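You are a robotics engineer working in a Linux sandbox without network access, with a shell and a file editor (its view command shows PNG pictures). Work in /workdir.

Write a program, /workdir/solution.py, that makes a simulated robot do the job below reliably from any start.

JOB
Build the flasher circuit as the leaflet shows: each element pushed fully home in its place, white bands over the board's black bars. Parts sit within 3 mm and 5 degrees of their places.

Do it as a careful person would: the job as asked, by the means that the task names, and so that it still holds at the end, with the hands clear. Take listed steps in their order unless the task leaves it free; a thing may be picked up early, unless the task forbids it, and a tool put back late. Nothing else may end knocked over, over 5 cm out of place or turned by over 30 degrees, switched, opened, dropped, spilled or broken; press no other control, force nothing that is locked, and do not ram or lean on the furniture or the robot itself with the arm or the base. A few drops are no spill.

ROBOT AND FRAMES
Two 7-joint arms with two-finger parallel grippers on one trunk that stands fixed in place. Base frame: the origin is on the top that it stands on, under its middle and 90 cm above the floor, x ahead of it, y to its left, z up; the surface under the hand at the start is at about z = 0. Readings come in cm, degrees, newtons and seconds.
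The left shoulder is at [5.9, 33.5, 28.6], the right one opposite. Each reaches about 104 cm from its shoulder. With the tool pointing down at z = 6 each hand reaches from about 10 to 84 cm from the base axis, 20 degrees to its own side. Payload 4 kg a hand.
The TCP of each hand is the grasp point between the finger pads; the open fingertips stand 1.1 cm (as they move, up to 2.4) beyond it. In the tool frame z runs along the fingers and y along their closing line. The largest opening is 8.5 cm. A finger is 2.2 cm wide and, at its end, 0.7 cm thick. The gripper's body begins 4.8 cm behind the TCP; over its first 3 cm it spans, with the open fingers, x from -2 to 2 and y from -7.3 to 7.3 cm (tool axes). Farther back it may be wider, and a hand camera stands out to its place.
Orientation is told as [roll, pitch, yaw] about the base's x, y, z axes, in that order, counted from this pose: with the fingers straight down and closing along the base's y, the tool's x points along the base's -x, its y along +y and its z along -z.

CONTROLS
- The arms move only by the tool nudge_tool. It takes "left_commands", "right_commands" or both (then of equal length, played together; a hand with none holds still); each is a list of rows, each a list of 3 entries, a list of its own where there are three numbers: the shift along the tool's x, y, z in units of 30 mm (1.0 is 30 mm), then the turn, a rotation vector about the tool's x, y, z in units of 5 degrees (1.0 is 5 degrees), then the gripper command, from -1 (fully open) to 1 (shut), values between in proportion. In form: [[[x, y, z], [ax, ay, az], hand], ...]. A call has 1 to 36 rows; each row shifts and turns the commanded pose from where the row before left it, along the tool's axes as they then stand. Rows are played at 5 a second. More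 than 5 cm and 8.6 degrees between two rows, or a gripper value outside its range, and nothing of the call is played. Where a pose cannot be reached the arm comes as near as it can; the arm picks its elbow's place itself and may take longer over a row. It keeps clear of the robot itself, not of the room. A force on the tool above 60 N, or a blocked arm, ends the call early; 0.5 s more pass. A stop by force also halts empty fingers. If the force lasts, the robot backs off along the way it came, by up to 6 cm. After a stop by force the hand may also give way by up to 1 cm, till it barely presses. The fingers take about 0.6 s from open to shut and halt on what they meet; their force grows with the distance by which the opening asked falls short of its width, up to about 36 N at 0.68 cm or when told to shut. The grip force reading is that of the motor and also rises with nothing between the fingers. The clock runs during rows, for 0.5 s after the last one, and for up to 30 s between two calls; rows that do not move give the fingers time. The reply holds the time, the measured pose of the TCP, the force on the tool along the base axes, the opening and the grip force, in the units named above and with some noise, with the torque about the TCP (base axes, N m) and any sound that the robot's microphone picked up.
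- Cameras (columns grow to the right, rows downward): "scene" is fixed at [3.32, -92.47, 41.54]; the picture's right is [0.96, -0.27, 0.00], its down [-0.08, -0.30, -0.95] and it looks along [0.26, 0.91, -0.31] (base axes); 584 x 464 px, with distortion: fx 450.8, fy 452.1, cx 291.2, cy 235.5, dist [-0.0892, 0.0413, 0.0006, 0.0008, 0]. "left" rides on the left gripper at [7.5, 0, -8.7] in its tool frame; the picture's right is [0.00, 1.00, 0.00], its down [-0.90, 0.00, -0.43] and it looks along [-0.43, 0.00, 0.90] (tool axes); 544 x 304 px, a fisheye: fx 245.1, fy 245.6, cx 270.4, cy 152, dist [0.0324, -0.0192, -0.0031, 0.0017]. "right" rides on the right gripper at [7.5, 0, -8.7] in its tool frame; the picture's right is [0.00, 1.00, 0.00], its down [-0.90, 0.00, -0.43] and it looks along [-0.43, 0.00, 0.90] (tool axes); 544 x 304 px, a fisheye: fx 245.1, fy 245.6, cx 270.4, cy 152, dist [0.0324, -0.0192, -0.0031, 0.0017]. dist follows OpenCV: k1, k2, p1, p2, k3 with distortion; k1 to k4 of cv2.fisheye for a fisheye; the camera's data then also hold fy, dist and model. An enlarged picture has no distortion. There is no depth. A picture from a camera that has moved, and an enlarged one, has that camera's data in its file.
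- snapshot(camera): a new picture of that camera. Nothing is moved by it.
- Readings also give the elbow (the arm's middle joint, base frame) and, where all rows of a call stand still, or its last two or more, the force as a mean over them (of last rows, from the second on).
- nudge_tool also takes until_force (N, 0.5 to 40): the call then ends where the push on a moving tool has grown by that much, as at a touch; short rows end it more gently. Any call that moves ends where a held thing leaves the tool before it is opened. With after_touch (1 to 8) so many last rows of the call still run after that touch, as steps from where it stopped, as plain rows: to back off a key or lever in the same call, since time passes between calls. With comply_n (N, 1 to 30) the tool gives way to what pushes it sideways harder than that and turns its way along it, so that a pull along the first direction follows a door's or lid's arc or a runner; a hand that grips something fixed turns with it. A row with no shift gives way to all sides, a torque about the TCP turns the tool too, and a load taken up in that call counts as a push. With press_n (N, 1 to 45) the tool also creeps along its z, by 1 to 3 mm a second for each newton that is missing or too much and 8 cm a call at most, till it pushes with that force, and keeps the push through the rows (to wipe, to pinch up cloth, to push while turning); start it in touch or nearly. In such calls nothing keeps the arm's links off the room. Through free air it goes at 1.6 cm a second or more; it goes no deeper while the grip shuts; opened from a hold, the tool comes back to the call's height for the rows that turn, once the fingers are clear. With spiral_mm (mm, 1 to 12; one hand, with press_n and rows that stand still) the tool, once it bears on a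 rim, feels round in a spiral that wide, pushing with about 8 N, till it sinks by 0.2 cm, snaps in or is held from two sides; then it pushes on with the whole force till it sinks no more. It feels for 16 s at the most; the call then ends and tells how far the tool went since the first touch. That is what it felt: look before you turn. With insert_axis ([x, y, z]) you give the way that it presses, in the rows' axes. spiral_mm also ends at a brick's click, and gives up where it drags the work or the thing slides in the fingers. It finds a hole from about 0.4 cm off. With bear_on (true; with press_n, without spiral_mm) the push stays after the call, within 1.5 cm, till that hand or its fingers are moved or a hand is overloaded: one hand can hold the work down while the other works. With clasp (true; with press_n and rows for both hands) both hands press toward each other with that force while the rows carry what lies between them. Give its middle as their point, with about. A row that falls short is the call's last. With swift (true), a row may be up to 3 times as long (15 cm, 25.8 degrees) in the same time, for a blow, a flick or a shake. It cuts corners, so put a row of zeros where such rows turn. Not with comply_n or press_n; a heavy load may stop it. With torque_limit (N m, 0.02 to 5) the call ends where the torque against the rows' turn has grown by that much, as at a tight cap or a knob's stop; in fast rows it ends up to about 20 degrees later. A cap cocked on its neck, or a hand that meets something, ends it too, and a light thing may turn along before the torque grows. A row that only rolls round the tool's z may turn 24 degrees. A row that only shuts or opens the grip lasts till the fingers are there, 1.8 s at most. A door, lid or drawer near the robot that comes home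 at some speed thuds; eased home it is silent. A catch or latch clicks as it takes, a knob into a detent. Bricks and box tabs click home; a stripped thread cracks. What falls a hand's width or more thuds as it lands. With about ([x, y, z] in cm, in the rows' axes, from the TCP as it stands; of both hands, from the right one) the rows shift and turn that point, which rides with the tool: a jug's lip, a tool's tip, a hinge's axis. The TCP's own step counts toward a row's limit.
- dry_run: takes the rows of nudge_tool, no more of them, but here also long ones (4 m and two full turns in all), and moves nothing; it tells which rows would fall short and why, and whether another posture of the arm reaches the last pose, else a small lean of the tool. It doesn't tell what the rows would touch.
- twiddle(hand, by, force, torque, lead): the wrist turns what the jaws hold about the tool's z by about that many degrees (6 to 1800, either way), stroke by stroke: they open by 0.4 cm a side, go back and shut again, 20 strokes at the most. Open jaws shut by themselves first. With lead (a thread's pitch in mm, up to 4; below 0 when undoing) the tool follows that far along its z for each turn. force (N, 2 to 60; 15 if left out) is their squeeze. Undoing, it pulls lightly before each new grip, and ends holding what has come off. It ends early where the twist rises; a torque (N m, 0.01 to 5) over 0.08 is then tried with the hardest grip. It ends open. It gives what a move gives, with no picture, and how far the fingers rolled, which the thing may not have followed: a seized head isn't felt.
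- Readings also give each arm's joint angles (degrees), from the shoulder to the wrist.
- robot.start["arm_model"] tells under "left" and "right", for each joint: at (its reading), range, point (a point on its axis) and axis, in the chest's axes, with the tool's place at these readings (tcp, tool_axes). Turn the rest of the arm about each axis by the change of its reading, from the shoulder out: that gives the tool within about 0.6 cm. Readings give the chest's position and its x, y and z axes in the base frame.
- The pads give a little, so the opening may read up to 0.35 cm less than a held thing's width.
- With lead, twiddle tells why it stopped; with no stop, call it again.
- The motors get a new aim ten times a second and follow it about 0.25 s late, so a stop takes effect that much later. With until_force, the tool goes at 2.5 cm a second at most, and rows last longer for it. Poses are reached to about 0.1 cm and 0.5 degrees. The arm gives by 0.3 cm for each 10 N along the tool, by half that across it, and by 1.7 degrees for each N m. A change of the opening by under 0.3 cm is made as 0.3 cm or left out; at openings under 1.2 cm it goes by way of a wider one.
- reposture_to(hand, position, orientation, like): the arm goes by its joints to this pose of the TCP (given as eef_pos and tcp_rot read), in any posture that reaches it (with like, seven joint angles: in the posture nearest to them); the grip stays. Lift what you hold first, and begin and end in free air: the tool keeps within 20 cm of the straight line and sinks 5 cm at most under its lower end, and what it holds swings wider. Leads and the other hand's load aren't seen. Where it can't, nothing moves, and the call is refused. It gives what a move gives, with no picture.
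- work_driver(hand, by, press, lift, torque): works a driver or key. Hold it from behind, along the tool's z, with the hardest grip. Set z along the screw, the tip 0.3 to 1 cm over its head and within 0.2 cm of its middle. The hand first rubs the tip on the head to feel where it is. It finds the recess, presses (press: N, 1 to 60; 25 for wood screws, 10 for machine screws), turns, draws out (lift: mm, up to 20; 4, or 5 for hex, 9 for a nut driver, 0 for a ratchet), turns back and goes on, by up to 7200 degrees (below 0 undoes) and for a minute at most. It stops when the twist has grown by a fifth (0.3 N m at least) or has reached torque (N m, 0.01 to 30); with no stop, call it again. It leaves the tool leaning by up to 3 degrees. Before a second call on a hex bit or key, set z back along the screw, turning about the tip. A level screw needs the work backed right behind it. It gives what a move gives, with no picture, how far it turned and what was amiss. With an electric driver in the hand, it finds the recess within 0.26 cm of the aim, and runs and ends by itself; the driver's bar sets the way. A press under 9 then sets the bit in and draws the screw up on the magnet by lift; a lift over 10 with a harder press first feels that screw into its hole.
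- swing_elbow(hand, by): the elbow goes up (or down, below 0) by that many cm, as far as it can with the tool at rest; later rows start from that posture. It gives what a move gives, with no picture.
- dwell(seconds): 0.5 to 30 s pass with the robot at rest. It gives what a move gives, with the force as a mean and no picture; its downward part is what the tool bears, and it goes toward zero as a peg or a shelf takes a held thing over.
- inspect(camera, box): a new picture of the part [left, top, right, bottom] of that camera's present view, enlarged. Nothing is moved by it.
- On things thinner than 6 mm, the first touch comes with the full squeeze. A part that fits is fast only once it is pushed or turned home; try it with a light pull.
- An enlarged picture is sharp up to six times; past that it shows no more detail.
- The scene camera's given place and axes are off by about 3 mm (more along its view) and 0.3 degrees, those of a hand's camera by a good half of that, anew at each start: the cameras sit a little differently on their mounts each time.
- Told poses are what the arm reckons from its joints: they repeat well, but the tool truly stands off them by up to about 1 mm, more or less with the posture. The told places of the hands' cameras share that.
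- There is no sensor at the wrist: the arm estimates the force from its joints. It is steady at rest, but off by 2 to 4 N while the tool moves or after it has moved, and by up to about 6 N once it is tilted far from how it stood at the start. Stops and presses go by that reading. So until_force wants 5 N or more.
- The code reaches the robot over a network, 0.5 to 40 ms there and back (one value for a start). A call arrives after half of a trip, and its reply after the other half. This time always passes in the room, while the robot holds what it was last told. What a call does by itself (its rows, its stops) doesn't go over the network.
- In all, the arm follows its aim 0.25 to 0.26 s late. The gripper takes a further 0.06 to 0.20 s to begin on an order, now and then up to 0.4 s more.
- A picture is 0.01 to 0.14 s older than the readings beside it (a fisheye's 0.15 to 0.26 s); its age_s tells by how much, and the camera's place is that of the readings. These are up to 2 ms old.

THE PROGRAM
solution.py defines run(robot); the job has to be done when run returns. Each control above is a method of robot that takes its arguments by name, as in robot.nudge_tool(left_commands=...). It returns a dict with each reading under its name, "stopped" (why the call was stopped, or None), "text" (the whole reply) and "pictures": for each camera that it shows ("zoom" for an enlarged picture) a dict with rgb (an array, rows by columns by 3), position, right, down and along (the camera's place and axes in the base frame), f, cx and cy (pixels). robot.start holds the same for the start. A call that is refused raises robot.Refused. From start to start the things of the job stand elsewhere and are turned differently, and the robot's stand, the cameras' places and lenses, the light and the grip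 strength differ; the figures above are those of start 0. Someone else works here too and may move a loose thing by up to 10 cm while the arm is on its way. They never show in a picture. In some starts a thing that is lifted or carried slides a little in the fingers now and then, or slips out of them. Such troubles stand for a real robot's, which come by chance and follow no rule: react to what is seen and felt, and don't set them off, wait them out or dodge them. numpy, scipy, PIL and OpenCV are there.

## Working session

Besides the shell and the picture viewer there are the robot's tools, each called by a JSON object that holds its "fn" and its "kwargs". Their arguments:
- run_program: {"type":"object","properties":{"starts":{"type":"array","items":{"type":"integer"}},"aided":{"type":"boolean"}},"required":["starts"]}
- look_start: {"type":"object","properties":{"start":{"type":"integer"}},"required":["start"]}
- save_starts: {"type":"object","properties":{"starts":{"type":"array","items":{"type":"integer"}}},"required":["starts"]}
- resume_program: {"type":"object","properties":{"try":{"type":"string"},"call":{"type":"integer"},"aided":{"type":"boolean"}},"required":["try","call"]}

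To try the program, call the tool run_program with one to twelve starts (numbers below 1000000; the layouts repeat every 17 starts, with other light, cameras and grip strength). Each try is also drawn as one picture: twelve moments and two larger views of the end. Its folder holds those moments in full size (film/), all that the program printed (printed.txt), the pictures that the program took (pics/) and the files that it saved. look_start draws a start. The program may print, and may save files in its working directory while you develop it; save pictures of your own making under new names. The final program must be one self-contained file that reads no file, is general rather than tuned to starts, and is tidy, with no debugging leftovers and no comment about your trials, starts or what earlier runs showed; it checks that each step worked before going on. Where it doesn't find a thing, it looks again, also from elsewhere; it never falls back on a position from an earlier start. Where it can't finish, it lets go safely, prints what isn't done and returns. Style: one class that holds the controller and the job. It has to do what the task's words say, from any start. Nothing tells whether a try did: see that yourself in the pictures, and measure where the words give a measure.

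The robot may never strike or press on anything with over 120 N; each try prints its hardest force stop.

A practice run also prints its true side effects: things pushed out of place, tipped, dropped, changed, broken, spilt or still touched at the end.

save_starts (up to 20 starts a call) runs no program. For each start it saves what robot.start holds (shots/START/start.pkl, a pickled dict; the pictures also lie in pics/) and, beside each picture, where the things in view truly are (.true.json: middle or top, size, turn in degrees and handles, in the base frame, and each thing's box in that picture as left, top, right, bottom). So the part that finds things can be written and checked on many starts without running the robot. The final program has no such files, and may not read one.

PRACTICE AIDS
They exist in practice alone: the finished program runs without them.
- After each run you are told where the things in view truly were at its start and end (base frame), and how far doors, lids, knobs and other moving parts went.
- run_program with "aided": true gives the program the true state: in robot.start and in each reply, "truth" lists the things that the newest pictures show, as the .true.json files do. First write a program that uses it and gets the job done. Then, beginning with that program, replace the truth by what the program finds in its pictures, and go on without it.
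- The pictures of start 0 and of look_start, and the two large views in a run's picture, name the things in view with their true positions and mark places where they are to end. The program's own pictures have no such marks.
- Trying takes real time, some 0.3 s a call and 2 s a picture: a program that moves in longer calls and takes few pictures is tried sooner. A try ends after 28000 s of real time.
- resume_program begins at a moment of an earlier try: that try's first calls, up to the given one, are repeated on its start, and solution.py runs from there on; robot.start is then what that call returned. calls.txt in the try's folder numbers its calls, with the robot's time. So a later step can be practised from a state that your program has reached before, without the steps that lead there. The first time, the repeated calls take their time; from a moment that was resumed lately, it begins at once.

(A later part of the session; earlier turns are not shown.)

```bash
cd /workdir; cat dev/p0_head.py dev/p1_arm.py
```

```text
"""Builds the flasher circuit on its plug-in board.

Lengths are in cm and angles in radians unless a name says otherwise. A pose is a 4 x 4 matrix in the base
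frame. An element's own frame sits in the middle of its body: x along it, y across it, z from its pins to its
top. The board's frame sits in the middle of its top: x away from the reader, y to the reader's left.
"""
import bisect
import itertools
import warnings
from types import SimpleNamespace as Record

import cv2
import numpy as np
from scipy import ndimage
from scipy.optimize import least_squares
from scipy.spatial.transform import Rotation

HANDS = ("left", "right")
OTHER = {"left": "right", "right": "left"}
SIDE = {"left": 1, "right": -1}
DOWN = np.diag([-1.0, 1.0, -1.0])
UP = np.array([0.0, 0.0, 1.0])
CUBE_TURNS = Rotation.create_group("O").as_matrix().round()
CAMERA_AT = np.array([7.5, 0.0, -8.7])
CAMERA_LEAN = np.radians(25.5)
WIDE_BOXES = ([95, 0, 275, 180], [265, 0, 445, 180])
HOVER = 8.0
TOUCH, PUSH = 8.0, 38.0
GOES = 12
FAIR = {"link": 0.38, "switch": 0.45}

# The kit. Places are listed in the leaflet's order: kind, x, y and the turn of the element in degrees.
PLACES = [
    ("transistor", -5.0, 8.0, 0), ("transistor", -5.0, -12.2, 0),
    ("capacitor", -0.8, 2.9, 90), ("capacitor", -0.8, -9.1, 90),
    ("yellow resistor", 2.0, 7.05, 0), ("yellow resistor", 2.0, -13.15, 0),
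    ("blue resistor", 6.4, -0.9, 0), ("blue resistor", 6.4, -5.3, 0),
    ("green lamp", 6.4, -13.15, 0), ("red lamp", 6.4, 7.05, 0),
    ("link", -4.2, -0.9, 0), ("link", -4.2, -5.3, 0), ("link", -8.8, 10.8, 90),
    ("switch", 6.4, 13.2, 0), ("diode", 2.0, 13.2, 0), ("fuse", -2.4, 13.2, 0),
]
KINDS = list(dict.fromkeys(place[0] for place in PLACES))
BANDED = ("capacitor", "green lamp", "red lamp", "diode")
KEYED = BANDED + ("transistor",)
SLABS = ("rack", "tray")
JUNCTIONS = [(9.18, 7.05), (9.18, -0.9), (9.18, -5.3), (-0.8, 7.05), (-0.8, -0.9), (-0.8, -5.3),
             (-0.8, -13.15), (-8.8, 7.05)]
BOARD = np.array([21.0, 31.0, 2.4])
HALF = {kind: np.array([1.8, 0.85, 1.25]) for kind in KINDS}
HALF.update({"transistor": np.array([1.8, 1.8, 1.25]), "link": np.array([1.8, 0.85, 0.95])})
PINS = {kind: np.array([[0.95, 0.0], [-0.95, 0.0]]) for kind in KINDS}
PINS["transistor"] = np.array([[0.95, -0.95], [-0.95, -0.95], [0.0, 0.95]])
PIN_LENGTH, PIN_RADIUS, SOCKET_RADIUS, SOCKET_RIM, BEVEL = 1.5, 0.2, 0.25, 0.1, 0.1
BAND, BAR, RING = 0.55, 1.65, 1.22
SYMBOL = [((0, 0.42), (0, 1.65)), ((-0.65, 0.42), (0.65, 0.42)), ((0.3, 0.42), (0.95, -0.7)),
          ((-0.3, 0.42), (-0.95, -0.7)), ((0.95, -0.7), (1.55, -0.7)), ((-0.95, -0.7), (-1.55, -0.7))]
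HALF.update({"rack": np.array([12.5, 4.8, 1.0]), "tray": np.array([14.0, 6.6, 0.35])})
LEAFLET, LEAFLET_LEAN = (19.5, 42.0, 32.0), np.radians(30)

# Colours beside the board's white, as logarithms: red over green, blue over green, brightness.
COLOURS = {
    "table": (0.09, -0.14, -0.41), "wood": (0.28, -0.44, -0.55), "link": (0.01, -0.02, 0.0),
    "switch": (-0.01, 0.04, -0.5), "transistor": (0.02, 0.02, -1.5), "capacitor": (-1.0, 0.0, -0.8),
    "yellow resistor": (0.2, -1.25, -0.55), "blue resistor": (-0.5, 0.58, -0.78), "fuse": (0.35, 0.64, -0.72),
    "green lamp": (-0.75, -0.62, -0.95), "red lamp": (1.15, -0.05, -0.98), "diode": (0.67, -0.9, -0.78),
}
NAMES = list(COLOURS)
LOOK_ALIKE = (("link", "switch"), ("switch", "transistor"))
#GLOBALS

def pose_of(rotation=None, position=None):
    """A pose, or a stack of poses, from rotation matrices and positions."""
    rotation = np.eye(3) if rotation is None else np.asarray(rotation, float)
    position = np.zeros(3) if position is None else np.asarray(position, float)
    pose = np.zeros(np.broadcast_shapes(rotation.shape[:-2], position.shape[:-1]) + (4, 4))
    pose[..., :3, :3], pose[..., :3, 3], pose[..., 3, 3] = rotation, position, 1.0
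    return pose


def shift(x=0.0, y=0.0, z=0.0):
    return pose_of(position=np.stack(np.broadcast_arrays(x, y, z), -1))


def turn(x=0.0, y=0.0, z=0.0):
    vector = np.stack(np.broadcast_arrays(x, y, z), -1).astype(float)
    return pose_of(Rotation.from_rotvec(vector.reshape(-1, 3)).as_matrix().reshape(vector.shape + (3,)))


def twist(vector):
    """The pose made of a shift and a rotation vector, six numbers along the last axis."""
    parts = np.moveaxis(np.asarray(vector, float), -1, 0)
    return shift(*parts[:3]) @ turn(*parts[3:6])


def inverse(pose):
    back = np.swapaxes(pose[..., :3, :3], -1, -2)
    return pose_of(back, -(back @ pose[..., :3, 3:])[..., 0])


def carry(pose, points):
    """Points (n, 3) of the frame of each pose, told in the outer frame."""
    return points @ np.swapaxes(pose[..., :3, :3], -1, -2) + pose[..., None, :3, 3]


def angle_of(pose):
    return np.arccos(np.clip((np.trace(pose[..., :3, :3], axis1=-2, axis2=-1) - 1) / 2, -1, 1))


def length(vectors):
    return np.sqrt(np.einsum("...i,...i->...", vectors, vectors))


def unit(vectors):
    return vectors / np.maximum(length(vectors), 1e-9)[..., None]


def aligned(pose, direction, goal):
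    """The pose turned about its own middle by the least that takes a direction to a goal."""
    axis = np.cross(direction, goal)
    spin = unit(axis) * np.arctan2(length(axis), direction @ goal)
    return pose_of(turn(*spin)[:3, :3] @ pose[:3, :3], pose[:3, 3])


def best_of(options):
    """Of pairs of a thing and its merit, the one with the highest merit."""
    return max(options, key=lambda option: option[1])


def between(start, goal, step=4.5, swing=np.radians(8)):
    """Evenly spaced poses on the straight way from start (left out) to goal."""
    move = goal[:3, 3] - start[:3, 3]
    spin = Rotation.from_matrix(start[:3, :3].T @ goal[:3, :3]).as_rotvec()
    count = max(1, int(np.ceil(max(length(move) / step, length(spin) / swing))))
    share = np.arange(1, count + 1)[:, None] / count
    return pose_of(start[:3, :3] @ turn(*(share * spin).T)[:, :3, :3], start[:3, 3] + share * move)


def block(frame, low, high):
    """A box as (pose of its middle, half sizes), from two of its corners in a frame."""
    low, high = np.asarray(low, float), np.asarray(high, float)
    return frame @ shift(*(low + high) / 2), np.abs(high - low) / 2


def corners_of(half):
    return np.array(list(itertools.product((-1, 1), repeat=3))) * half


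def distance_to(boxes, points):
    """Signed distance from each point to the nearest of the boxes."""
    nearest = np.full(points.shape[:-1], 99.0)
    for pose, half in boxes:
        over = np.abs((points - pose[:3, 3]) @ pose[:3, :3]) - half
        worst = np.maximum(np.maximum(over[..., 0], over[..., 1]), over[..., 2])
        nearest = np.minimum(nearest, length(np.maximum(over, 0)) + np.minimum(worst, 0))
    return nearest


def hidden_by(boxes, eye, points):
    """Whether a box stands between the eye and each point."""
    hidden = np.zeros(points.shape[:-1], bool)
    for pose, half in boxes:
        start = (eye - pose[:3, 3]) @ pose[:3, :3]
        way = (points - eye) @ pose[:3, :3] + 1e-9
        middle, spread = -start / way, np.abs(half / way)
        enter, leave = (middle - spread).max(-1), (middle + spread).min(-1)
        hidden |= (enter < leave) & (enter < 1) & (leave > 0)
    return hidden


def sample(image, pixels):
    """Bilinear values of an image at pixel places of any shape."""
    flat = pixels.reshape(-1, 2).astype(np.float32)
    padded = np.concatenate([flat, np.zeros((-len(flat) % 512 or 512, 2), np.float32)]).reshape(-1, 512, 2)
    values = cv2.remap(image, padded, None, cv2.INTER_LINEAR, borderMode=cv2.BORDER_REPLICATE)
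    return values.reshape((-1,) + image.shape[2:])[:len(flat)].reshape(pixels.shape[:-1] + image.shape[2:])


class Flasher:
    """The controller of both arms and the job that they do."""

    def __init__(self, robot):
        self.robot = robot
        self.state = robot.start
        self.random = np.random.default_rng(0)
        self.arm = {hand: self.read_arm(hand) for hand in HANDS}
        self.aim = {hand: self.tool(hand) for hand in HANDS}
        self.grip = {hand: -1.0 for hand in HANDS}
        self.held = {hand: None for hand in HANDS}
        self.mount = {hand: np.zeros(7) for hand in HANDS}
        self.white = {hand: np.zeros(3, np.float32) for hand in HANDS}
        self.colours = dict(COLOURS)
        self.board = None
        self.fixtures = None
        self.slabs = []
        self.parts = []
        self.misses = []
        self.phantoms = []
        self.outlines = {}
        self.places = [Record(kind=kind, frame=shift(x, y) @ turn(z=np.radians(spin)), part=None)
                       for kind, x, y, spin in PLACES]
        self.wall = max(46.0, (self.spheres("left", self.joints("left"))[0][0, :, 1] + 7.0).max())

    # ---- readings and kinematics ----

    def tool(self, hand):
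        rotation = Rotation.from_euler("xyz", self.state[hand + "_tcp_rot"], degrees=True).as_matrix()
        return pose_of(rotation @ DOWN, self.state[hand + "_eef_pos"])

    def joints(self, hand):
        return np.radians(self.state[hand + "_joint angles"])

    def gap(self, hand):
        return self.state[hand + "_finger_gap"]

    def force(self, hand):
        return np.array(self.state[hand + "_wrist_force"])

    def holding(self, hand):
        """Whether the fingers are still as far apart as the element in them is wide."""
        return self.held[hand] is not None and -0.55 < self.gap(hand) - self.held[hand].width < 0.3

    def read_arm(self, hand):
        model = self.state["arm_model"][hand]
        chest = pose_of(np.transpose(self.state["chest axes"]), self.state["chest position"])
        axes = unit(np.array(model["axis"]) @ chest[:3, :3].T)
        cross = np.cross(np.eye(3), axes[:, None])
        tool = pose_of(Rotation.from_matrix(np.transpose(model["tool_axes"])).as_matrix(), model["tcp"])
        low, high = np.radians(model["range"]).T
        return Record(at=np.radians(model["at"]), points=carry(chest, np.array(model["point"])), axes=axes,
                      cross=cross, square=cross @ cross, tool=chest @ tool, low=low, high=high)

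    def forward(self, hand, angles):
        """Tool poses, joint places and joint axes for a stack of postures."""
        arm = self.arm[hand]
        change = (np.atleast_2d(angles) - arm.at)[..., None, None]
        turns = np.eye(3) + np.sin(change) * arm.cross + (1 - np.cos(change)) * arm.square
        rotation, offset = np.eye(3), np.zeros((len(turns), 3))
        points, axes = np.empty((2, len(turns), 7, 3))
        for joint in range(7):
            points[:, joint], axes[:, joint] = rotation @ arm.points[joint] + offset, rotation @ arm.axes[joint]
            rotation = rotation @ turns[:, joint]
            offset = points[:, joint] - rotation @ arm.points[joint]
        return pose_of(rotation, offset) @ arm.tool, points, axes

    def reach(self, hand, goals, angles, rounds, spare=None):
        """Postures that reach the goals by the least joint motion, and by how much each still misses."""
        arm, angles = self.arm[hand], np.atleast_2d(angles)
        for index in range(rounds + 1):
            tools, points, axes = self.forward(hand, angles)
            spin = Rotation.from_matrix(goals[..., :3, :3] @ np.swapaxes(tools[:, :3, :3], 1, 2)).as_rotvec()
            error = np.hstack([(goals[..., :3, 3] - tools[:, :3, 3]) / 30, spin])
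            if index == rounds or np.abs(error).max() < 1e-3:
                break
            lever = np.concatenate([np.cross(axes, tools[:, None, :3, 3] - points) / 30, axes], 2)
            normal = np.swapaxes(lever, 1, 2) @ lever + 1e-3 * np.eye(6)
            step = (lever @ np.linalg.solve(normal, error[..., None]))[..., 0]
            angles = angles + step * np.minimum(1, 0.5 / (np.abs(step).max(1, keepdims=True) + 1e-9))
            if spare is not None:
                angles = np.clip(angles, arm.low + spare, arm.high - spare)
        return angles, length(error)

    def follow(self, hand, angles, poses):
        """The postures through which rows along these poses take the arm, and whether it can keep to them."""
        arm, angles = self.arm[hand], np.atleast_2d(angles)
        track, fine = [], np.ones(len(angles), bool)
        for pose in poses:
            moved, miss = self.reach(hand, pose, angles, 3)
            fine &= (miss < 4e-3) & (np.abs(moved - angles).max(1) < 0.4)
            fine &= ((moved > arm.low + 0.05) & (moved < arm.high - 0.05)).all(1)
            angles = moved
            track.append(moved)
        return np.stack(track, 1), fine

    # ---- the robot's shape and the room ----

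    @staticmethod
    def tip(gap):
        """How far the fingertips stand beyond the TCP."""
        return np.interp(gap, [0, 1.7, 2.5, 3.6, 4.7, 6.4, 8.5], [2.38, 2.4, 2.37, 2.28, 2.14, 1.8, 1.12])

    def hand_boxes(self, gap):
        """The gripper in its tool frame: both pads first, then the rest of the fingers, the body and camera."""
        tip, inner, frame = self.tip(gap), gap / 2, np.eye(4)
        finger = [(1.1, 0.0, 0.73, 3.75, 0.0), (0.8, 0.7, 1.35, 3.9, 0.68), (0.8, 1.3, 1.9, 3.9, 2.0),
                  (1.5, 0.0, 3.1, 5.4, 3.7), (1.9, -0.3, 3.1 + (3.9 - inner) / 2, 7.3, 5.4)]
        boxes = [block(frame, (-wide, side * (inner + near), tip - back), (wide, side * (inner + far), tip - front))
                 for wide, near, far, back, front in finger for side in (-1, 1)]
        return boxes + [block(frame, low, high) for low, high in (
            ((-2, -7, -9), (2, 7, -4.8)), ((-3.8, -3.8, -14.5), (3.8, 3.8, -7.8)),
            ((-5.6, -2.2, -10.5), (-2, 2.2, -6.5)), ((6.0, -2.2, -12), (10, 2.2, -8.3)))]

    def hand_points(self, gap):
        """Points over the gripper's outside, close together on the fingers."""
        gap = round(gap, 1)
        if gap not in self.outlines:
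            points = []
            for index, (pose, half) in enumerate(self.hand_boxes(gap)):
                counts = np.ceil(2 * half / (0.4 if index < 4 else 0.8 if index < 8 else 1.8)).astype(int) + 1
                grid = np.stack(np.meshgrid(*(np.linspace(-1, 1, n) for n in counts)), -1).reshape(-1, 3)
                outside = (np.abs(grid[:, :2]).max(1) == 1) | (grid[:, 2] == 1)
                points.append(carry(pose, grid[outside] * half))
            self.outlines[gap] = np.vstack(points)
        return self.outlines[gap]

    def hand_clearance(self, tool, gap, boxes, fingers_only=False):
        """How far the gripper keeps from some boxes."""
        points = self.hand_points(gap)
        return distance_to(boxes, carry(tool, points[points[:, 2] > -2.0] if fingers_only else points)).min()

    def spheres(self, hand, angles, gap=None):
        """Balls that cover the arm (the first twelve), the hand and what it holds: middles and radii."""
        tools, points, _ = self.forward(hand, angles)
        gap = self.gap(hand) if gap is None else gap
        links = [(1, 3, 0.3, 5.5), (1, 3, 0.55, 5.5), (1, 3, 0.8, 6.0), (1, 3, 1.0, 7.0), (3, 5, 0.25, 6.0),
                 (3, 5, 0.5, 5.0), (3, 5, 0.75, 5.0), (3, 5, 1.0, 5.8), (5, 6, 0.35, 4.8), (5, 6, 0.7, 4.4)]
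        middles = np.stack([points[:, a] + share * (points[:, b] - points[:, a]) for a, b, share, _ in links], 1)
        balls = [(5.0, -2.2, -16.0, 3.5), (5.0, 2.2, -16.0, 3.5), (0, 0, -14.5, 4.4), (0, 0, -9.5, 4.2),
                 (8.0, 0, -10.0, 2.8), (-4.0, 0, -8.7, 2.8), (0, 0, -6.3, 2.6)]
        for side in (-1, 1):
            inner, tip = side * gap / 2, self.tip(gap)
            balls += [(0, side * 4.9, -6.6, 2.6), (0, inner + side * 1.6, tip - 4.8, 2.1),
                      (0, inner + side * 0.7, tip - 2.6, 1.4), (0, inner + side * 0.5, tip - 0.9, 1.3)]
        part = self.held[hand]
        if part is not None:
            balls += [(*carry(part.in_hand, np.array([[0, 0, -0.5]]))[0], 2.6 + 0.5 * (part.kind == "transistor"))]
        balls = np.array(balls)
        return np.concatenate([middles, carry(tools, balls[:, :3])], 1), np.r_[[link[3] for link in links], balls[:, 3]]

    @staticmethod
    def part_boxes(kind, pose):
        """An element's body, then its pins."""
        half = HALF[kind]
        return [(pose, half)] + [(pose @ shift(x, y, -half[2] - PIN_LENGTH / 2),
                                  np.array([PIN_RADIUS, PIN_RADIUS, PIN_LENGTH / 2])) for x, y in PINS[kind]]

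    def robot_boxes(self):
        """The robot's mast and the columns that its arms stand on."""
        boxes = [block(np.eye(4), (-10, -4.2, 0), (5.2, 4.2, 10.5)),
                 block(turn(y=-0.1), (-6, -2.8, 0), (2.5, 2.8, 120))]
        for hand, spin in itertools.product(HANDS, np.arange(4) * np.pi / 4):
            boxes.append(block(shift(*self.arm[hand].points[0, :2]) @ turn(z=spin), (-4.8, -2, 0), (4.8, 2, 22)))
        return boxes

    def board_box(self):
        return block(self.board, BOARD * (-0.5, -0.5, -1), BOARD * (0.5, 0.5, 0))

    def room(self):
        """What stands still, the table first. Until it has been looked at, the table counts as laden."""
        frame = np.eye(4)
        boxes = [block(frame, (-99, -199, -9), (199, 199, 0)), block(frame, (-99, self.wall, 0), (199, 199, 199)),
                 block(frame, (-99, -199, 0), (-9, 199, 199))] + self.robot_boxes()
        if self.fixtures is None:
            return boxes + [block(frame, (x, -199, 0), (199, 199, z)) for x, z in ((12, 9), (58, 27), (66, 199))]
        return boxes + [self.board_box()] + self.fixtures

    def obstacles(self, near=None, within=20.0, without=None):
        """The room and the elements that lie in it, or those of them that come near a point."""
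        boxes = self.room()
        for part in self.parts:
            if part is not without:
                boxes += self.part_boxes(part.kind, part.pose)
        return boxes if near is None else [box for box in boxes if distance_to([box], near) < within]

    def clearance(self, hand, angles, arm_only=False):
        """For each posture, how far the arm keeps from the room, from itself and from the other arm."""
        angles = np.atleast_2d(angles)
        middles, radii = self.spheres(hand, angles)
        boxes = self.room() + [(pose @ shift(z=-0.6), half + (0, 0, 0.9)) for pose, half in self.bodies()]
        count = 12 if arm_only else len(radii)
        clear = (distance_to(boxes, middles[:, :count]) - radii[:count]).min(1)
        own = np.concatenate([middles[:, :3], self.arm[hand].points[[1]] - [[0, 0, 0], [0, 0, 8]]
                              + np.zeros((len(angles), 1, 1))], 1)
        clear = np.minimum(clear, (length(middles[:, 7:, None] - own[:, None]) - radii[7:, None] - 5.5).min((1, 2)))
        others, sizes = self.spheres(OTHER[hand], self.joints(OTHER[hand]))
        apart = length(middles[:, :, None] - others[:, None]) - radii[:, None] - sizes
        if arm_only:
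            apart[:, 12:, 12:] = 99.0
        shoulder = self.arm[OTHER[hand]].points[1] - [[0, 0, 0], [0, 0, 8]]
        beside = length(middles[:, :, None] - shoulder) - radii[:, None] - 6.5
        return np.minimum(clear, np.minimum(apart.min((1, 2)), beside.min((1, 2))))

    # ---- moving ----

    def play(self, hand, poses, rest=0, **options):
        """Rows through the poses, then some that stand still. Tells whether the call ran to its end."""
        rows, last = [], self.aim[hand]
        for pose in poses:
            for step in between(last, pose, 4.9, np.radians(8.5)):
                move = inverse(last) @ step
                spin = Rotation.from_matrix(move[:3, :3]).as_rotvec(degrees=True)
                rows.append([(move[:3, 3] / 3).tolist(), (spin / 5).tolist(), self.grip[hand]])
                last = step
        rows += [[[0, 0, 0], [0, 0, 0], self.grip[hand]]] * rest
        for first in range(0, len(rows), 36):
            self.state = self.robot.nudge_tool(**{hand + "_commands": rows[first:first + 36]}, **options)
            if self.state["stopped"]:
                break
        miss = inverse(last) @ self.tool(hand)
        astray = 0.0 if length(self.force(hand)) > 12 else max(length(miss[:3, 3]), 15 * angle_of(miss))
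        self.aim[hand] = self.tool(hand) if self.state["stopped"] or astray > 0.45 or "press_n" in options else last
        return not self.state["stopped"] and astray < 1.0

    def line(self, hand, goal, step=4.5, **options):
        return self.play(hand, between(self.aim[hand], goal, step), **options)

    def settle(self, hand, goal, within=0.04, rounds=3):
        """Small corrections until the measured pose is the goal."""
        for _ in range(rounds):
            miss = inverse(self.tool(hand)) @ goal
            if length(miss[:3, 3]) < within and angle_of(miss) < 0.005:
                break
            self.play(hand, [self.aim[hand] @ miss], rest=1)

    def set_gap(self, hand, gap):
        """Opens the fingers to a width; a width of zero shuts them on whatever is there."""
        self.grip[hand] = float(np.clip(1 - gap / 4.25, -1, 1))
        self.play(hand, [], rest=1)
        if gap > 0 and abs(self.gap(hand) - gap) > 0.35:
            self.play(hand, [], rest=3)

    def repose(self, hand, angles):
        """One move by the joints."""
        goal = self.forward(hand, angles)[0][0]
        with warnings.catch_warnings():
            warnings.simplefilter("ignore")
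            orientation = Rotation.from_matrix(goal[:3, :3] @ DOWN).as_euler("xyz", degrees=True)
        try:
            self.state = self.robot.reposture_to(hand=hand, position=goal[:3, 3].tolist(),
                                                 orientation=orientation.tolist(), like=np.degrees(angles).tolist())
        except self.robot.Refused:
            return False
        done = not self.state["stopped"] and length(self.tool(hand)[:3, 3] - goal[:3, 3]) < 1.0
        self.aim[hand] = goal if done else self.tool(hand)
        return done

    def strain(self, hand, angles):
        """How awkward each posture is: elbow swung aside, joints near their ends, far from where the arm is."""
        arm = self.arm[hand]
        spare = np.minimum(angles - arm.low, arm.high - angles)
        odd = 0.8 * angles[:, 2] ** 2 + 3 * np.minimum(angles[:, 1] + 0.15, 0) ** 2
        odd += 4 * np.minimum(angles[:, 5] - 0.3, 0) ** 2 + 6 * (np.minimum(spare - 0.3, 0) ** 2).sum(1)
        return odd + 0.35 * np.abs(angles - self.joints(hand)).max(1)

    def seeds(self, hand, count):
        """Postures from which to search: the present one, then common ones."""
        spread = self.random.normal(size=(count, 7)) * (0.6, 0.2, 0.5, 0.2, 0.6, 0.3, 0)
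        common = np.radians([20, 25, 0, 95, 0, 65, 0]) + spread
        common[:, 6] = np.linspace(-2.4, 2.4, count)
        common[0] = self.joints(hand)
        return common

    def postures(self, hand, goal, then=(), close=False, count=24):
        """Good postures at a goal from which rows along the poses in then can be played, the best first."""
        angles, miss = self.reach(hand, goal, self.seeds(hand, count), 25, spare=0.1)
        angles = angles[miss < 3e-3]
        if len(angles):
            clear = self.clearance(hand, angles, arm_only=close)
            cost = self.strain(hand, angles) + 0.3 * np.maximum(3 - clear, 0)
            angles = angles[np.argsort(cost)][clear[np.argsort(cost)] > 0.6]
        return angles[self.can_go_on(hand, angles, then)] if len(angles) else angles

    def can_go_on(self, hand, angles, then):
        if not len(then):
            return np.ones(len(angles), bool)
        track, fine = self.follow(hand, angles, then)
        clear = self.clearance(hand, track.reshape(-1, 7), arm_only=True).reshape(track.shape[:2])
        return fine & (clear.min(1) > 0.4)

    def passable(self, hand, track):
        """Whether postures along a way keep clear, or at its ends at least as clear as the ends themselves."""
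        clear = self.clearance(hand, track.reshape(-1, 7)).reshape(track.shape[:-1])
        ramp = np.linspace(0, 4, clear.shape[-1])
        needed = np.minimum(1.2, np.minimum(clear[..., :1] - 0.3 + ramp, clear[..., -1:] - 0.3 + ramp[::-1]))
        return (clear > needed).all(-1)

    def ways(self, hand, goal):
        """Ways by the joints to a posture, as lists of the postures at their bends."""
        start = self.joints(hand)
        steps = int(np.abs(goal - start).max() / 0.12) + 6
        if self.passable(hand, np.linspace(start, goal, steps)):
            yield [start, goal]
        arm = self.arm[hand]
        for spread in (0.2, 0.4, 0.7):
            share = self.random.uniform(0.2, 0.8, (40, 1))
            bends = start + share * (goal - start) + self.random.normal(size=(40, 7)) * spread
            bends[:, 1] -= spread / 2
            bends = np.clip(bends, arm.low + 0.15, arm.high - 0.15)
            bends = bends[self.clearance(hand, bends) > 2.5]
            for bend in bends[np.argsort(np.abs(bends - start).max(1) + np.abs(bends - goal).max(1))][:12]:
                if self.passable(hand, np.vstack([np.linspace(start, bend, steps), np.linspace(bend, goal, steps)])):
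                    yield [start, bend, goal]

    def rows_for(self, hand, way, goal, then):
        """Poses along a way, if rows through them leave the arm clear and in nearly the planned posture."""
        dense = np.vstack([np.linspace(a, b, 80) for a, b in zip(way, way[1:])])
        tools = self.forward(hand, dense)[0]
        moves = inverse(tools[:-1]) @ tools[1:]
        paces = np.maximum(length(moves[:, :3, 3]) / 4.2, angle_of(moves) / np.radians(7.5))
        gone = np.r_[0, np.cumsum(np.maximum(paces, np.abs(np.diff(dense, axis=0)).max(1) / 0.2))]
        marks = np.linspace(0, gone[-1], int(gone[-1]) + 2)[1:]
        poses = self.forward(hand, np.stack([np.interp(marks, gone, column) for column in dense.T], 1))[0]
        poses[-1] = goal
        track, fine = self.follow(hand, way[0], poses)
        end = track[:, -1]
        if fine[0] and self.strain(hand, end)[0] < self.strain(hand, way[-1][None])[0] + 0.5:
            if self.clearance(hand, end, arm_only=True)[0] > 0.6 and self.can_go_on(hand, end, then)[0]:
                if self.passable(hand, np.vstack([way[0], track[0]])):
                    return poses
        return None

    def travel(self, hand, goal, then=(), postures=None):
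        """Takes the tool through free air to a goal. Tells whether it got there, with whatever it carries."""
        if self.held[hand] is not None and not self.holding(hand):
            return False
        postures = self.postures(hand, goal, then) if postures is None else postures
        for angles in postures[:4]:
            for way in itertools.islice(self.ways(hand, angles), 2):
                poses = self.rows_for(hand, way, goal, then)
                if poses is not None:
                    self.play(hand, poses, rest=2)
                else:
                    all(self.repose(hand, stop) for a, b in zip(way, way[1:])
                        for stop in np.linspace(a, b, int(np.abs(b - a).max() / 1.6) + 2)[1:])
                if self.held[hand] is not None and not self.holding(hand):
                    return False
                if self.state["stopped"]:
                    self.back_off(hand, way[0])
                    return False
                miss = inverse(goal) @ self.aim[hand]
                if length(miss[:3, 3]) < 3 and angle_of(miss) < 0.2:
                    if poses is not None and np.allclose(miss, np.eye(4), atol=1e-4) or self.line(hand, goal, rest=2):
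                        return self.held[hand] is None or self.holding(hand)
                if np.abs(self.joints(hand) - way[0]).max() > 0.02:
                    break
        return False

    def back_off(self, hand, start):
        """After meeting something, goes a little way back toward the posture that the move began in."""
        way = start - self.joints(hand)
        steps = self.joints(hand) + np.linspace(0, min(1.0, 0.3 / (np.abs(way).max() + 1e-6)), 5)[1:, None] * way
        self.play(hand, self.forward(hand, steps)[0])

    def park(self, hand):
        """Takes a hand to its own side, unless it is there already: high up if it is empty, else low."""
        spots = [(44, 30, 42, np.pi), (38, 24, 42, np.pi), (36, 29, 36, np.pi / 2)]
        if self.held[hand] is not None:
            spots = [(36, 26, 16, np.pi / 2), (40, 24, 20, np.pi), (36, 29, 26, np.pi / 2)]
        goals = [shift(x, SIDE[hand] * y, z) @ turn(z=spin) @ pose_of(DOWN) for x, y, z, spin in spots]
        if any(length(self.tool(hand)[:3, 3] - goal[:3, 3]) < 1 for goal in goals):
            return True
        if any(self.travel(hand, goal) for goal in goals):
            return True
        if self.tool(hand)[2, 3] < 40:
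            self.line(hand, shift(z=8) @ self.aim[hand], step=1.0, until_force=2 * TOUCH)
        return any(self.travel(hand, goal) for goal in goals)
```

```bash
cd /workdir; cat dev/p6_grasp.py
```

```text
    # ---- picking up ----

    def hold(self, kind, spin):
        """The tool's pose in an element's frame when the fingers hold it from above, ready to plug it in."""
        half = HALF[kind]
        return turn(z=spin) @ shift(z=0.7 - half[2] + 0.15 * half[2] + self.tip(2 * half[1])) @ pose_of(DOWN)

    def raw_grasps(self, part):
        """Ways to set the fingers round an element, whatever stands near it: tool poses, openings and uses.

        An element that is taken by its faces from its top can be plugged in, one that is taken by its ends can
        be passed to the other hand, and any other must first be put down where there is room.
        """
        half, grasps = HALF[part.kind], []
        slews = [(0, 0), (0, 0.25), (0, -0.25), (0, 0.5), (0, -0.5), (0.26, 0), (-0.26, 0), (0.5, 0), (-0.5, 0)]
        margins = [(0.7, 0.7), (0.35, 0.35), (0.18, 0.8), (0.8, 0.18)]
        table = itertools.product(np.radians([0, 15, -15, 30, -30, 45, -45]), slews, (2.3, 1.65, 1.4, 1.1, 0.8),
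                                  (0, 0.5, -0.5, 1.0, -1.0), margins)
        pitch, roll, yaw, depth, offset, near, far = np.array([(a, *b, c, d, *e) for a, b, c, d, e in table]).T
        outline = np.vstack([carry(*[pose, corners_of(size)]) for pose, size in self.part_boxes(part.kind, np.eye(4))])
        pad = np.mgrid[-0.96:0.96:8j, 0:1, -3.5:-0.1:12j].reshape(3, -1).T
        for family, axes in enumerate(CUBE_TURNS):
            if (part.pose[2, :3] @ axes[:, 2]) > -0.3 or axes[:, 1].sum() < 0:
                continue
            extent, closing = np.abs(axes.T) @ half, np.abs(axes[:, 1]).argmax()
            tips = shift(offset, 0, depth - extent[2]) @ turn(y=pitch)
            touching = (np.abs(carry(tips, pad)) <= extent + (0, 1, 0)).all(-1).mean(1) * 8.2
            tips = pose_of(axes) @ tips @ turn(x=roll, z=yaw)
            across = carry(inverse(tips), outline)[..., 1]
            low, high = across.min(1) - near, across.max(1) + far
            width = 2 * extent[1] + PIN_LENGTH * (closing == 2)
            tools = part.pose @ tips @ shift(0, (low + high) / 2, -self.tip(width))
            lean = np.arccos(np.clip(-tools[:, 2, 2], -1, 1))
            square = (roll == 0) & (yaw == 0) & (touching > 1.7)
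            towards_top = (np.swapaxes(axes @ turn(y=pitch)[:, :3, :3], 1, 2) @ UP)[:, 2]
            plug = square & (towards_top < -0.99) & (extent[1] == half[1]) & (closing < 2) & (np.abs(offset) < 0.6)
            plug &= (depth > 1.0) & (depth < 2 * half[2] - 0.45)
            handing = square & (np.abs(towards_top - 0.25) < 0.52) & (extent[1] == half[0]) & (np.abs(offset) < 0.6)
            cost = np.where(plug, 0.0, np.where(handing, 1.0, 4.0)) + 0.6 * np.maximum(3.3 - touching, 0) + lean ** 2
            cost += 1.2 * np.abs(pitch) + 4 * np.abs(roll) + 3 * np.abs(yaw) + 0.7 * np.abs(offset)
            cost += 1.2 * (0.7 - np.minimum(near, far)) + 1.0 * (closing == 2)
            for miss in self.misses:
                apart = length(tools[:, :3, 3] - miss[:3, 3]) / 0.8
                cost += 2.5 * np.exp(-apart ** 2 - (1 - (tools[:, :3, 1] @ miss[:3, 1]) ** 2) / 0.06)
            usable = (touching > 0.9) & (lean < 1.0) & (high - low < 8.0) & ((closing < 2) | (depth > 1.0))
            grasps += [Record(cost=cost[i], tool=tools[i], opening=high[i] - low[i], width=width, family=(family, pitch[i]),
                              use="plug" if plug[i] else "pass" if handing[i] else "move")
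                       for i in np.nonzero(usable)[0]]
        return sorted(grasps, key=lambda grasp: grasp.cost)

    def grasps(self, part):
        """The grasps for which the fingers have room, the best first."""
        boxes = self.obstacles(part.pose[:3, 3], 7.5, part)
        ready, corners = [], np.array(list(itertools.product((-1.1, 1.1), (-0.7, 0.7), (0.0,))))
        for grasp in self.raw_grasps(part):
            while ready and ready[0].cost <= grasp.cost:
                yield ready.pop(0)
            shut = corners + np.sign(corners) * (0, grasp.width / 2, 0) + UP * self.tip(grasp.width)
            if distance_to(boxes, carry(grasp.tool, shut)).min() > 0.0 and carry(grasp.tool, shut)[:, 2].min() > 0.2:
                clear = self.hand_clearance(grasp.tool, grasp.opening, boxes[1:], fingers_only=True)
                if clear > 0.08:
                    grasp.cost += 12 * max(0.45 - clear, 0) ** 1.5
                    bisect.insort(ready, grasp, key=lambda entry: entry.cost)
        yield from ready

    def plan_grasp(self, part):
        """The best grasp that a hand can reach, with the hand and the posture from which it comes down."""
        boxes, plans, tried = self.obstacles(part.pose[:3, 3], 25, part), [], set()
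        for grasp in self.grasps(part):
            if plans and grasp.cost > min(plan.cost for plan in plans) - 0.2:
                break
            for hand, spin in itertools.product(HANDS, (0, np.pi)):
                tool = grasp.tool @ turn(z=spin)
                hover = tool @ shift(z=-HOVER)
                body = carry(tool, self.hand_points(grasp.opening))[self.hand_points(grasp.opening)[:, 2] < -2.0]
                if (hand, spin, grasp.family) in tried or distance_to(boxes, body).min() < 0.5:
                    continue
                tried.add((hand, spin, grasp.family))
                postures = self.postures(hand, hover, between(hover, tool, 2.0), count=12)
                if len(postures):
                    awkward = grasp.use == "pass" and not self.receptions(part.kind, part.pose, tool, grasp.width, 0.4)
                    cost = grasp.cost + 0.4 * self.strain(hand, postures[:1])[0] + 3.0 * awkward
                    plans.append(Record(hand=hand, tool=tool, hover=hover, postures=postures, cost=cost, width=grasp.width,
                                        opening=grasp.opening, use="move" if awkward else grasp.use))
        return min(plans, key=lambda plan: plan.cost, default=None)

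    def approach(self, plan, point):
        """Brings a hand over an element by way of a look from the side, and gives the pictures."""
        hand, views = plan.hand, []
        self.park(OTHER[hand])
        self.set_gap(hand, plan.opening)
        asides = [plan.hover @ shift(*offset) for offset in ((-3, 9, 0), (-3, -9, 0), (-8, 0, -1), (2, 8, -4), (2, -8, -4))]
        for aside in sorted(asides, key=lambda aside: length(aside[:2, 3] - self.spot(0, 0)[:2])):
            way = np.vstack([between(aside, plan.hover), between(plan.hover, plan.tool, 2.0)])
            if self.travel(hand, aside, way):
                views.append(self.picture(hand, point, 5.5))
                break
        there = self.line(hand, plan.hover, rest=2) if views else self.travel(hand, plan.hover, postures=plan.postures)
        return views + [self.picture(hand, point, 5.5)] if there else []

    def refresh(self, part, views):
        """Brings what is known of a loose element up to date. Tells whether it is still the same one."""
        seen = self.identify(part.kind, views, part.pose[:3, 3], part)
        if seen is None or seen.merit < 0.58:
            self.phantoms.append(part.pose[:3, 3])
            self.search(part.pose[:3, 3])
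            return False
        same = seen.kind == part.kind
        if seen.top_sure < 0.15 < part.top_sure and same:
            twins = seen.pose @ self.twins(part.kind)
            seen.pose = twins[angle_of(inverse(part.pose) @ twins).argmin()]
        vars(part).update(vars(seen))
        return same

    def pick(self, part):
        """Looks closely at a loose element and lifts it. Gives the plan that it was taken by, or None."""
        plan = self.plan_grasp(part)
        if plan is None and self.refresh(part, self.look_round(part.pose[:3, 3], 21.0, 6.0)):
            plan = self.plan_grasp(part)
        for _ in range(3):
            if plan is None:
                return None
            views = self.approach(plan, part.pose[:3, 3])
            if not views:
                self.misses.append(plan.tool)
                return None
            if not self.refresh(part, views):
                return None
            before, plan = plan, self.plan_grasp(part)
            if plan is not None and plan.hand == before.hand:
                change = inverse(before.hover) @ plan.hover
                way = np.vstack([between(before.hover, plan.hover), between(plan.hover, plan.tool, 2.0)])
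                if length(change[:3, 3]) < 4 and angle_of(change) < 0.6:
                    if self.can_go_on(plan.hand, self.joints(plan.hand), way)[0]:
                        return plan if self.grab(part, plan) else None
        return None

    def grab(self, part, plan):
        """Goes down round an element, shuts the fingers and lifts it. Tells whether it came along."""
        hand = plan.hand
        self.set_gap(hand, plan.opening)
        self.play(hand, [plan.hover, plan.tool @ shift(z=-4)], rest=1)
        self.settle(hand, plan.tool @ shift(z=-4), within=0.08, rounds=1)
        if self.line(hand, self.aim[hand] @ shift(z=4), step=0.5, until_force=TOUCH):
            self.set_gap(hand, 0)
            self.take_on(hand, part, part.pose, plan.width)
            if self.holding(hand):
                self.line(hand, shift(z=3) @ self.aim[hand], step=0.6, until_force=30)
                self.line(hand, shift(z=HOVER) @ plan.tool, step=2.0)
                return self.holding(hand)
            self.held[hand] = None
            self.parts.append(part)
            self.set_gap(hand, max(plan.opening, self.gap(hand) + 0.5))
        self.misses.append(plan.tool)
        self.line(hand, plan.hover, step=2.0)
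        return False

    def take_on(self, hand, part, pose, width):
        """Notes that a hand has shut on an element, which the pads have squared up and centred."""
        in_hand, closing = inverse(self.tool(hand)) @ pose, np.array([0.0, 1.0, 0.0])
        axis = in_hand[:3, np.abs(in_hand[1, :3]).argmax()]
        part.in_hand, part.width = aligned(in_hand, axis * np.sign(axis[1]), closing), width
        part.in_hand[1, 3] = PIN_LENGTH / 2 * part.in_hand[1, 2]
        self.held[hand] = part
        self.parts = [other for other in self.parts if other is not part]

    def gauge(self, hand, views):
        """Finds from pictures how an element sits in the fingers. Tells whether it could."""
        part, tool = self.held[hand], self.tool(hand)
        pose, covers = tool @ part.in_hand, [(tool @ box, half) for box, half in self.hand_boxes(self.gap(hand))[:8]]
        patches = self.patches(views, part.kind, pose[:3, 3], covers, detail=32.0)
        if not patches:
            return False
        found, part.merit = self.polish(patches, part.kind, pose, (0.12, 0.04, 0.12, 0.003, 0.02, 0.003), tool,
                                        trust=0.004 if len(patches) > 1 else 0.015)
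        if len(patches) > 1:
            slid, _ = best_of(self.polish(patches, part.kind, tool @ turn(y=tilt) @ part.in_hand,
                                          (0.45, 0.04, 0.45, 0.003, 0.15, 0.003), tool) for tilt in (0, 0.3, -0.3))
            slid, merit = self.polish(patches, part.kind, slid, (0.1, 0.04, 0.1, 0.003, 0.03, 0.003), tool)
            found, part.merit = best_of([(found, part.merit), (slid, merit - 0.04)])
        else:
            part.top_sure = 0.5
        if part.merit > 0.3:
            part.in_hand = inverse(tool) @ self.orient(patches, part, found, covers)
        return part.merit > 0.3

    # ---- putting down ----

    def free_spots(self, near):
        """Points of the table with room all round them: first those that are near, roomy and easy for both arms."""
        points = carry(self.board, np.mgrid[-24:25:2.0, -36:46:2.0, 1 - BOARD[2]:2 - BOARD[2]].reshape(3, -1).T)
        points = points[(points[:, 0] > 14) & (points[:, 0] < 60)]
        cost = 0.02 * length(points - near) + 0.1 * np.maximum(length(points - (36, 0, 1)) - 22, 0)
        cost += np.maximum(6.5 - distance_to(self.obstacles()[1:], points), 0)
        cost += 0.2 * np.maximum(13 - distance_to(self.tall_things(), points + 8 * UP), 0)
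        for miss in self.misses:
            cost += np.exp(-(length((points - miss[:3, 3])[:, :2]) / 5) ** 2)
        spots = []
        for point in points[np.argsort(cost)]:
            if all(length(point - spot) > 6 for spot in spots) and len(spots) < 12:
                spots.append(point)
        return spots

    def put_down(self, hand):
        """Lays what a hand holds on a free part of the table, as level as the hand can bring it."""
        part, options = self.held[hand], []
        level = [np.array([0, side, 0]) for side in (-1, 1)]
        if part.kind == "transistor":
            level += [np.array([side, 0, 0]) for side in (-1, 1)] + [UP]
        upright = aligned(self.aim[hand], self.aim[hand][:3, 2], -UP)
        for axis in level:
            rising = (upright @ part.in_hand)[:3, :3] @ axis
            lean = np.arccos(np.clip(rising[2], -1, 1))
            tilt = unit(np.cross(rising, UP)) * (lean if lean < 0.9 else 0.7)
            options.append((turn(*tilt) @ pose_of(upright[:3, :3]), 0.3 * axis[2] - lean))
        points = np.vstack([carry(pose, corners_of(half)) for pose, half in self.part_boxes(part.kind, part.in_hand)])
        for attitude in (best_of(options)[0], pose_of(upright[:3, :3])):
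            lowest = carry(attitude, np.vstack([points, self.hand_points(self.gap(hand))]))[:, 2].min()
            for spot, spin in itertools.product(self.free_spots(self.aim[hand][:3, 3]), (0, 0.8, -0.8, 1.6, -1.6, np.pi)):
                if self.gap(hand) < 0.25:
                    return
                part.width, goal = self.gap(hand), shift(spot[0], spot[1], -lowest) @ turn(z=spin) @ attitude
                above = shift(z=6.5) @ goal
                if self.hand_clearance(goal, part.width + 1.4, self.obstacles(spot, 25)[1:]) > 1.0:
                    if self.travel(hand, above, between(above, goal, 2.0)):
                        self.line(hand, shift(z=3.0) @ goal)
                        self.line(hand, shift(z=-0.3) @ goal, step=0.3, until_force=6)
                        return

    def let_go(self, hand):
        """Opens a hand, draws it back and looks for the element that was in it, further and further afield."""
        part, self.held[hand] = self.held[hand], None
        point = (self.tool(hand) @ part.in_hand)[:3, 3]
        self.set_gap(hand, min(8.5, self.gap(hand) + 1.4))
        if point[2] < 7:
            self.line(hand, self.aim[hand] @ shift(z=-HOVER), step=2.0)
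        self.set_gap(hand, 8.5)
        self.search(point)
        if self.missing(part.kind):
            self.search(point, 20.0)
        if self.missing(part.kind):
            self.look_over()

    def get_rid(self, hand):
        """Frees a hand, whether the element is still in it or has slipped out."""
        if self.held[hand] is not None and self.gap(hand) > 0.25:
            self.put_down(hand)
        if self.held[hand] is not None and (self.gap(hand) < 0.25 or self.tool(hand)[2, 3] < 8):
            self.let_go(hand)

    # ---- passing from hand to hand ----

    def offers(self, giver):
        """Tool poses that hold an element's top out to the other hand, with each hand leaning to its own side."""
        in_hand = self.held[giver].in_hand
        across, down = unit(in_hand[2, :3] + UP), unit(in_hand[2, :3] - UP)
        own = np.column_stack([np.cross(across, down), across, down])
        goal = np.array([[SIDE[giver], 0, 0], [0, -SIDE[giver], 0], [0, 0, -1.0]])
        for x, z, spin in ((32, 13, 0), (36, 17, 0), (34, 20, 0.35), (34, 20, -0.35), (40, 24, 0)):
            yield shift(x, 0, z) @ turn(z=spin) @ pose_of(goal @ own.T) @ inverse(in_hand)

    def receptions(self, kind, pose, tool, gap, margin=0.2):
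        """The tool poses in which a hand can take an element without touching the hand that has it."""
        boxes = [(tool @ box, half) for box, half in self.hand_boxes(gap)]
        goals = [pose @ self.hold(kind, spin) for spin in np.arange(0, 4, 1 if kind == "transistor" else 2) * np.pi / 2]
        return [goal for goal in goals if self.hand_clearance(goal, 2 * HALF[kind][1] + 1.6, boxes) > margin]

    def takings(self, giver):
        part, tool = self.held[giver], self.tool(giver)
        return self.receptions(part.kind, tool @ part.in_hand, tool, self.gap(giver))

    def meet(self, giver):
        """Brings both hands to the middle, the empty one a little way off the element's top."""
        taker = OTHER[giver]
        self.set_gap(taker, 2 * HALF[self.held[giver].kind][1] + 1.6)
        for offer in self.offers(giver):
            self.park(taker)
            if self.travel(giver, offer, between(offer, offer @ shift(z=-HOVER), 2.0)):
                options = []
                for goal in self.takings(giver):
                    hover = goal @ shift(z=-HOVER)
                    postures = self.postures(taker, hover, between(hover, goal, 2.0))
                    if len(postures):
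                        options.append((self.strain(taker, postures[:1])[0], hover, goal, postures))
                for _, hover, goal, postures in sorted(options, key=lambda option: option[0]):
                    if self.travel(taker, hover, between(hover, goal, 2.0), postures):
                        return self.holding(giver)
            if not self.holding(giver):
                break
        return False

    def hand_over(self, giver):
        """Passes an element to the other hand, which takes it by its faces. Tells whether that hand has it."""
        part, taker = self.held[giver], OTHER[giver]
        for _ in range(3):
            if not self.meet(giver):
                return False
            point = (self.tool(giver) @ part.in_hand)[:3, 3]
            if not self.gauge(giver, [self.picture(hand, point, 4.2) for hand in HANDS]):
                return False
            goals = [goal for goal in self.takings(giver) if angle_of(inverse(self.aim[taker]) @ goal) < 0.5]
            if goals and self.holding(giver):
                break
        else:
            return False
        goal = goals[0]
        self.play(taker, [goal @ shift(z=-HOVER), goal @ shift(z=-3)], rest=1)
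        self.settle(taker, goal @ shift(z=-3), within=0.08, rounds=1)
        if self.line(taker, self.aim[taker] @ shift(z=3), step=0.5, until_force=TOUCH) and self.holding(giver):
            pose, width = self.tool(giver) @ part.in_hand, 2 * HALF[part.kind][1]
            self.set_gap(taker, 0)
            if -0.55 < self.gap(taker) - width < 0.3:
                self.held[giver] = None
                self.set_gap(giver, part.width + 1.6)
                self.take_on(taker, part, pose, width)
                self.line(giver, self.aim[giver] @ shift(z=-HOVER), step=2.0)
                self.park(giver)
                return True
            self.set_gap(taker, max(width, self.gap(taker)) + 1.6)
        self.line(taker, goal @ shift(z=-HOVER), step=2.0)
        return False
```

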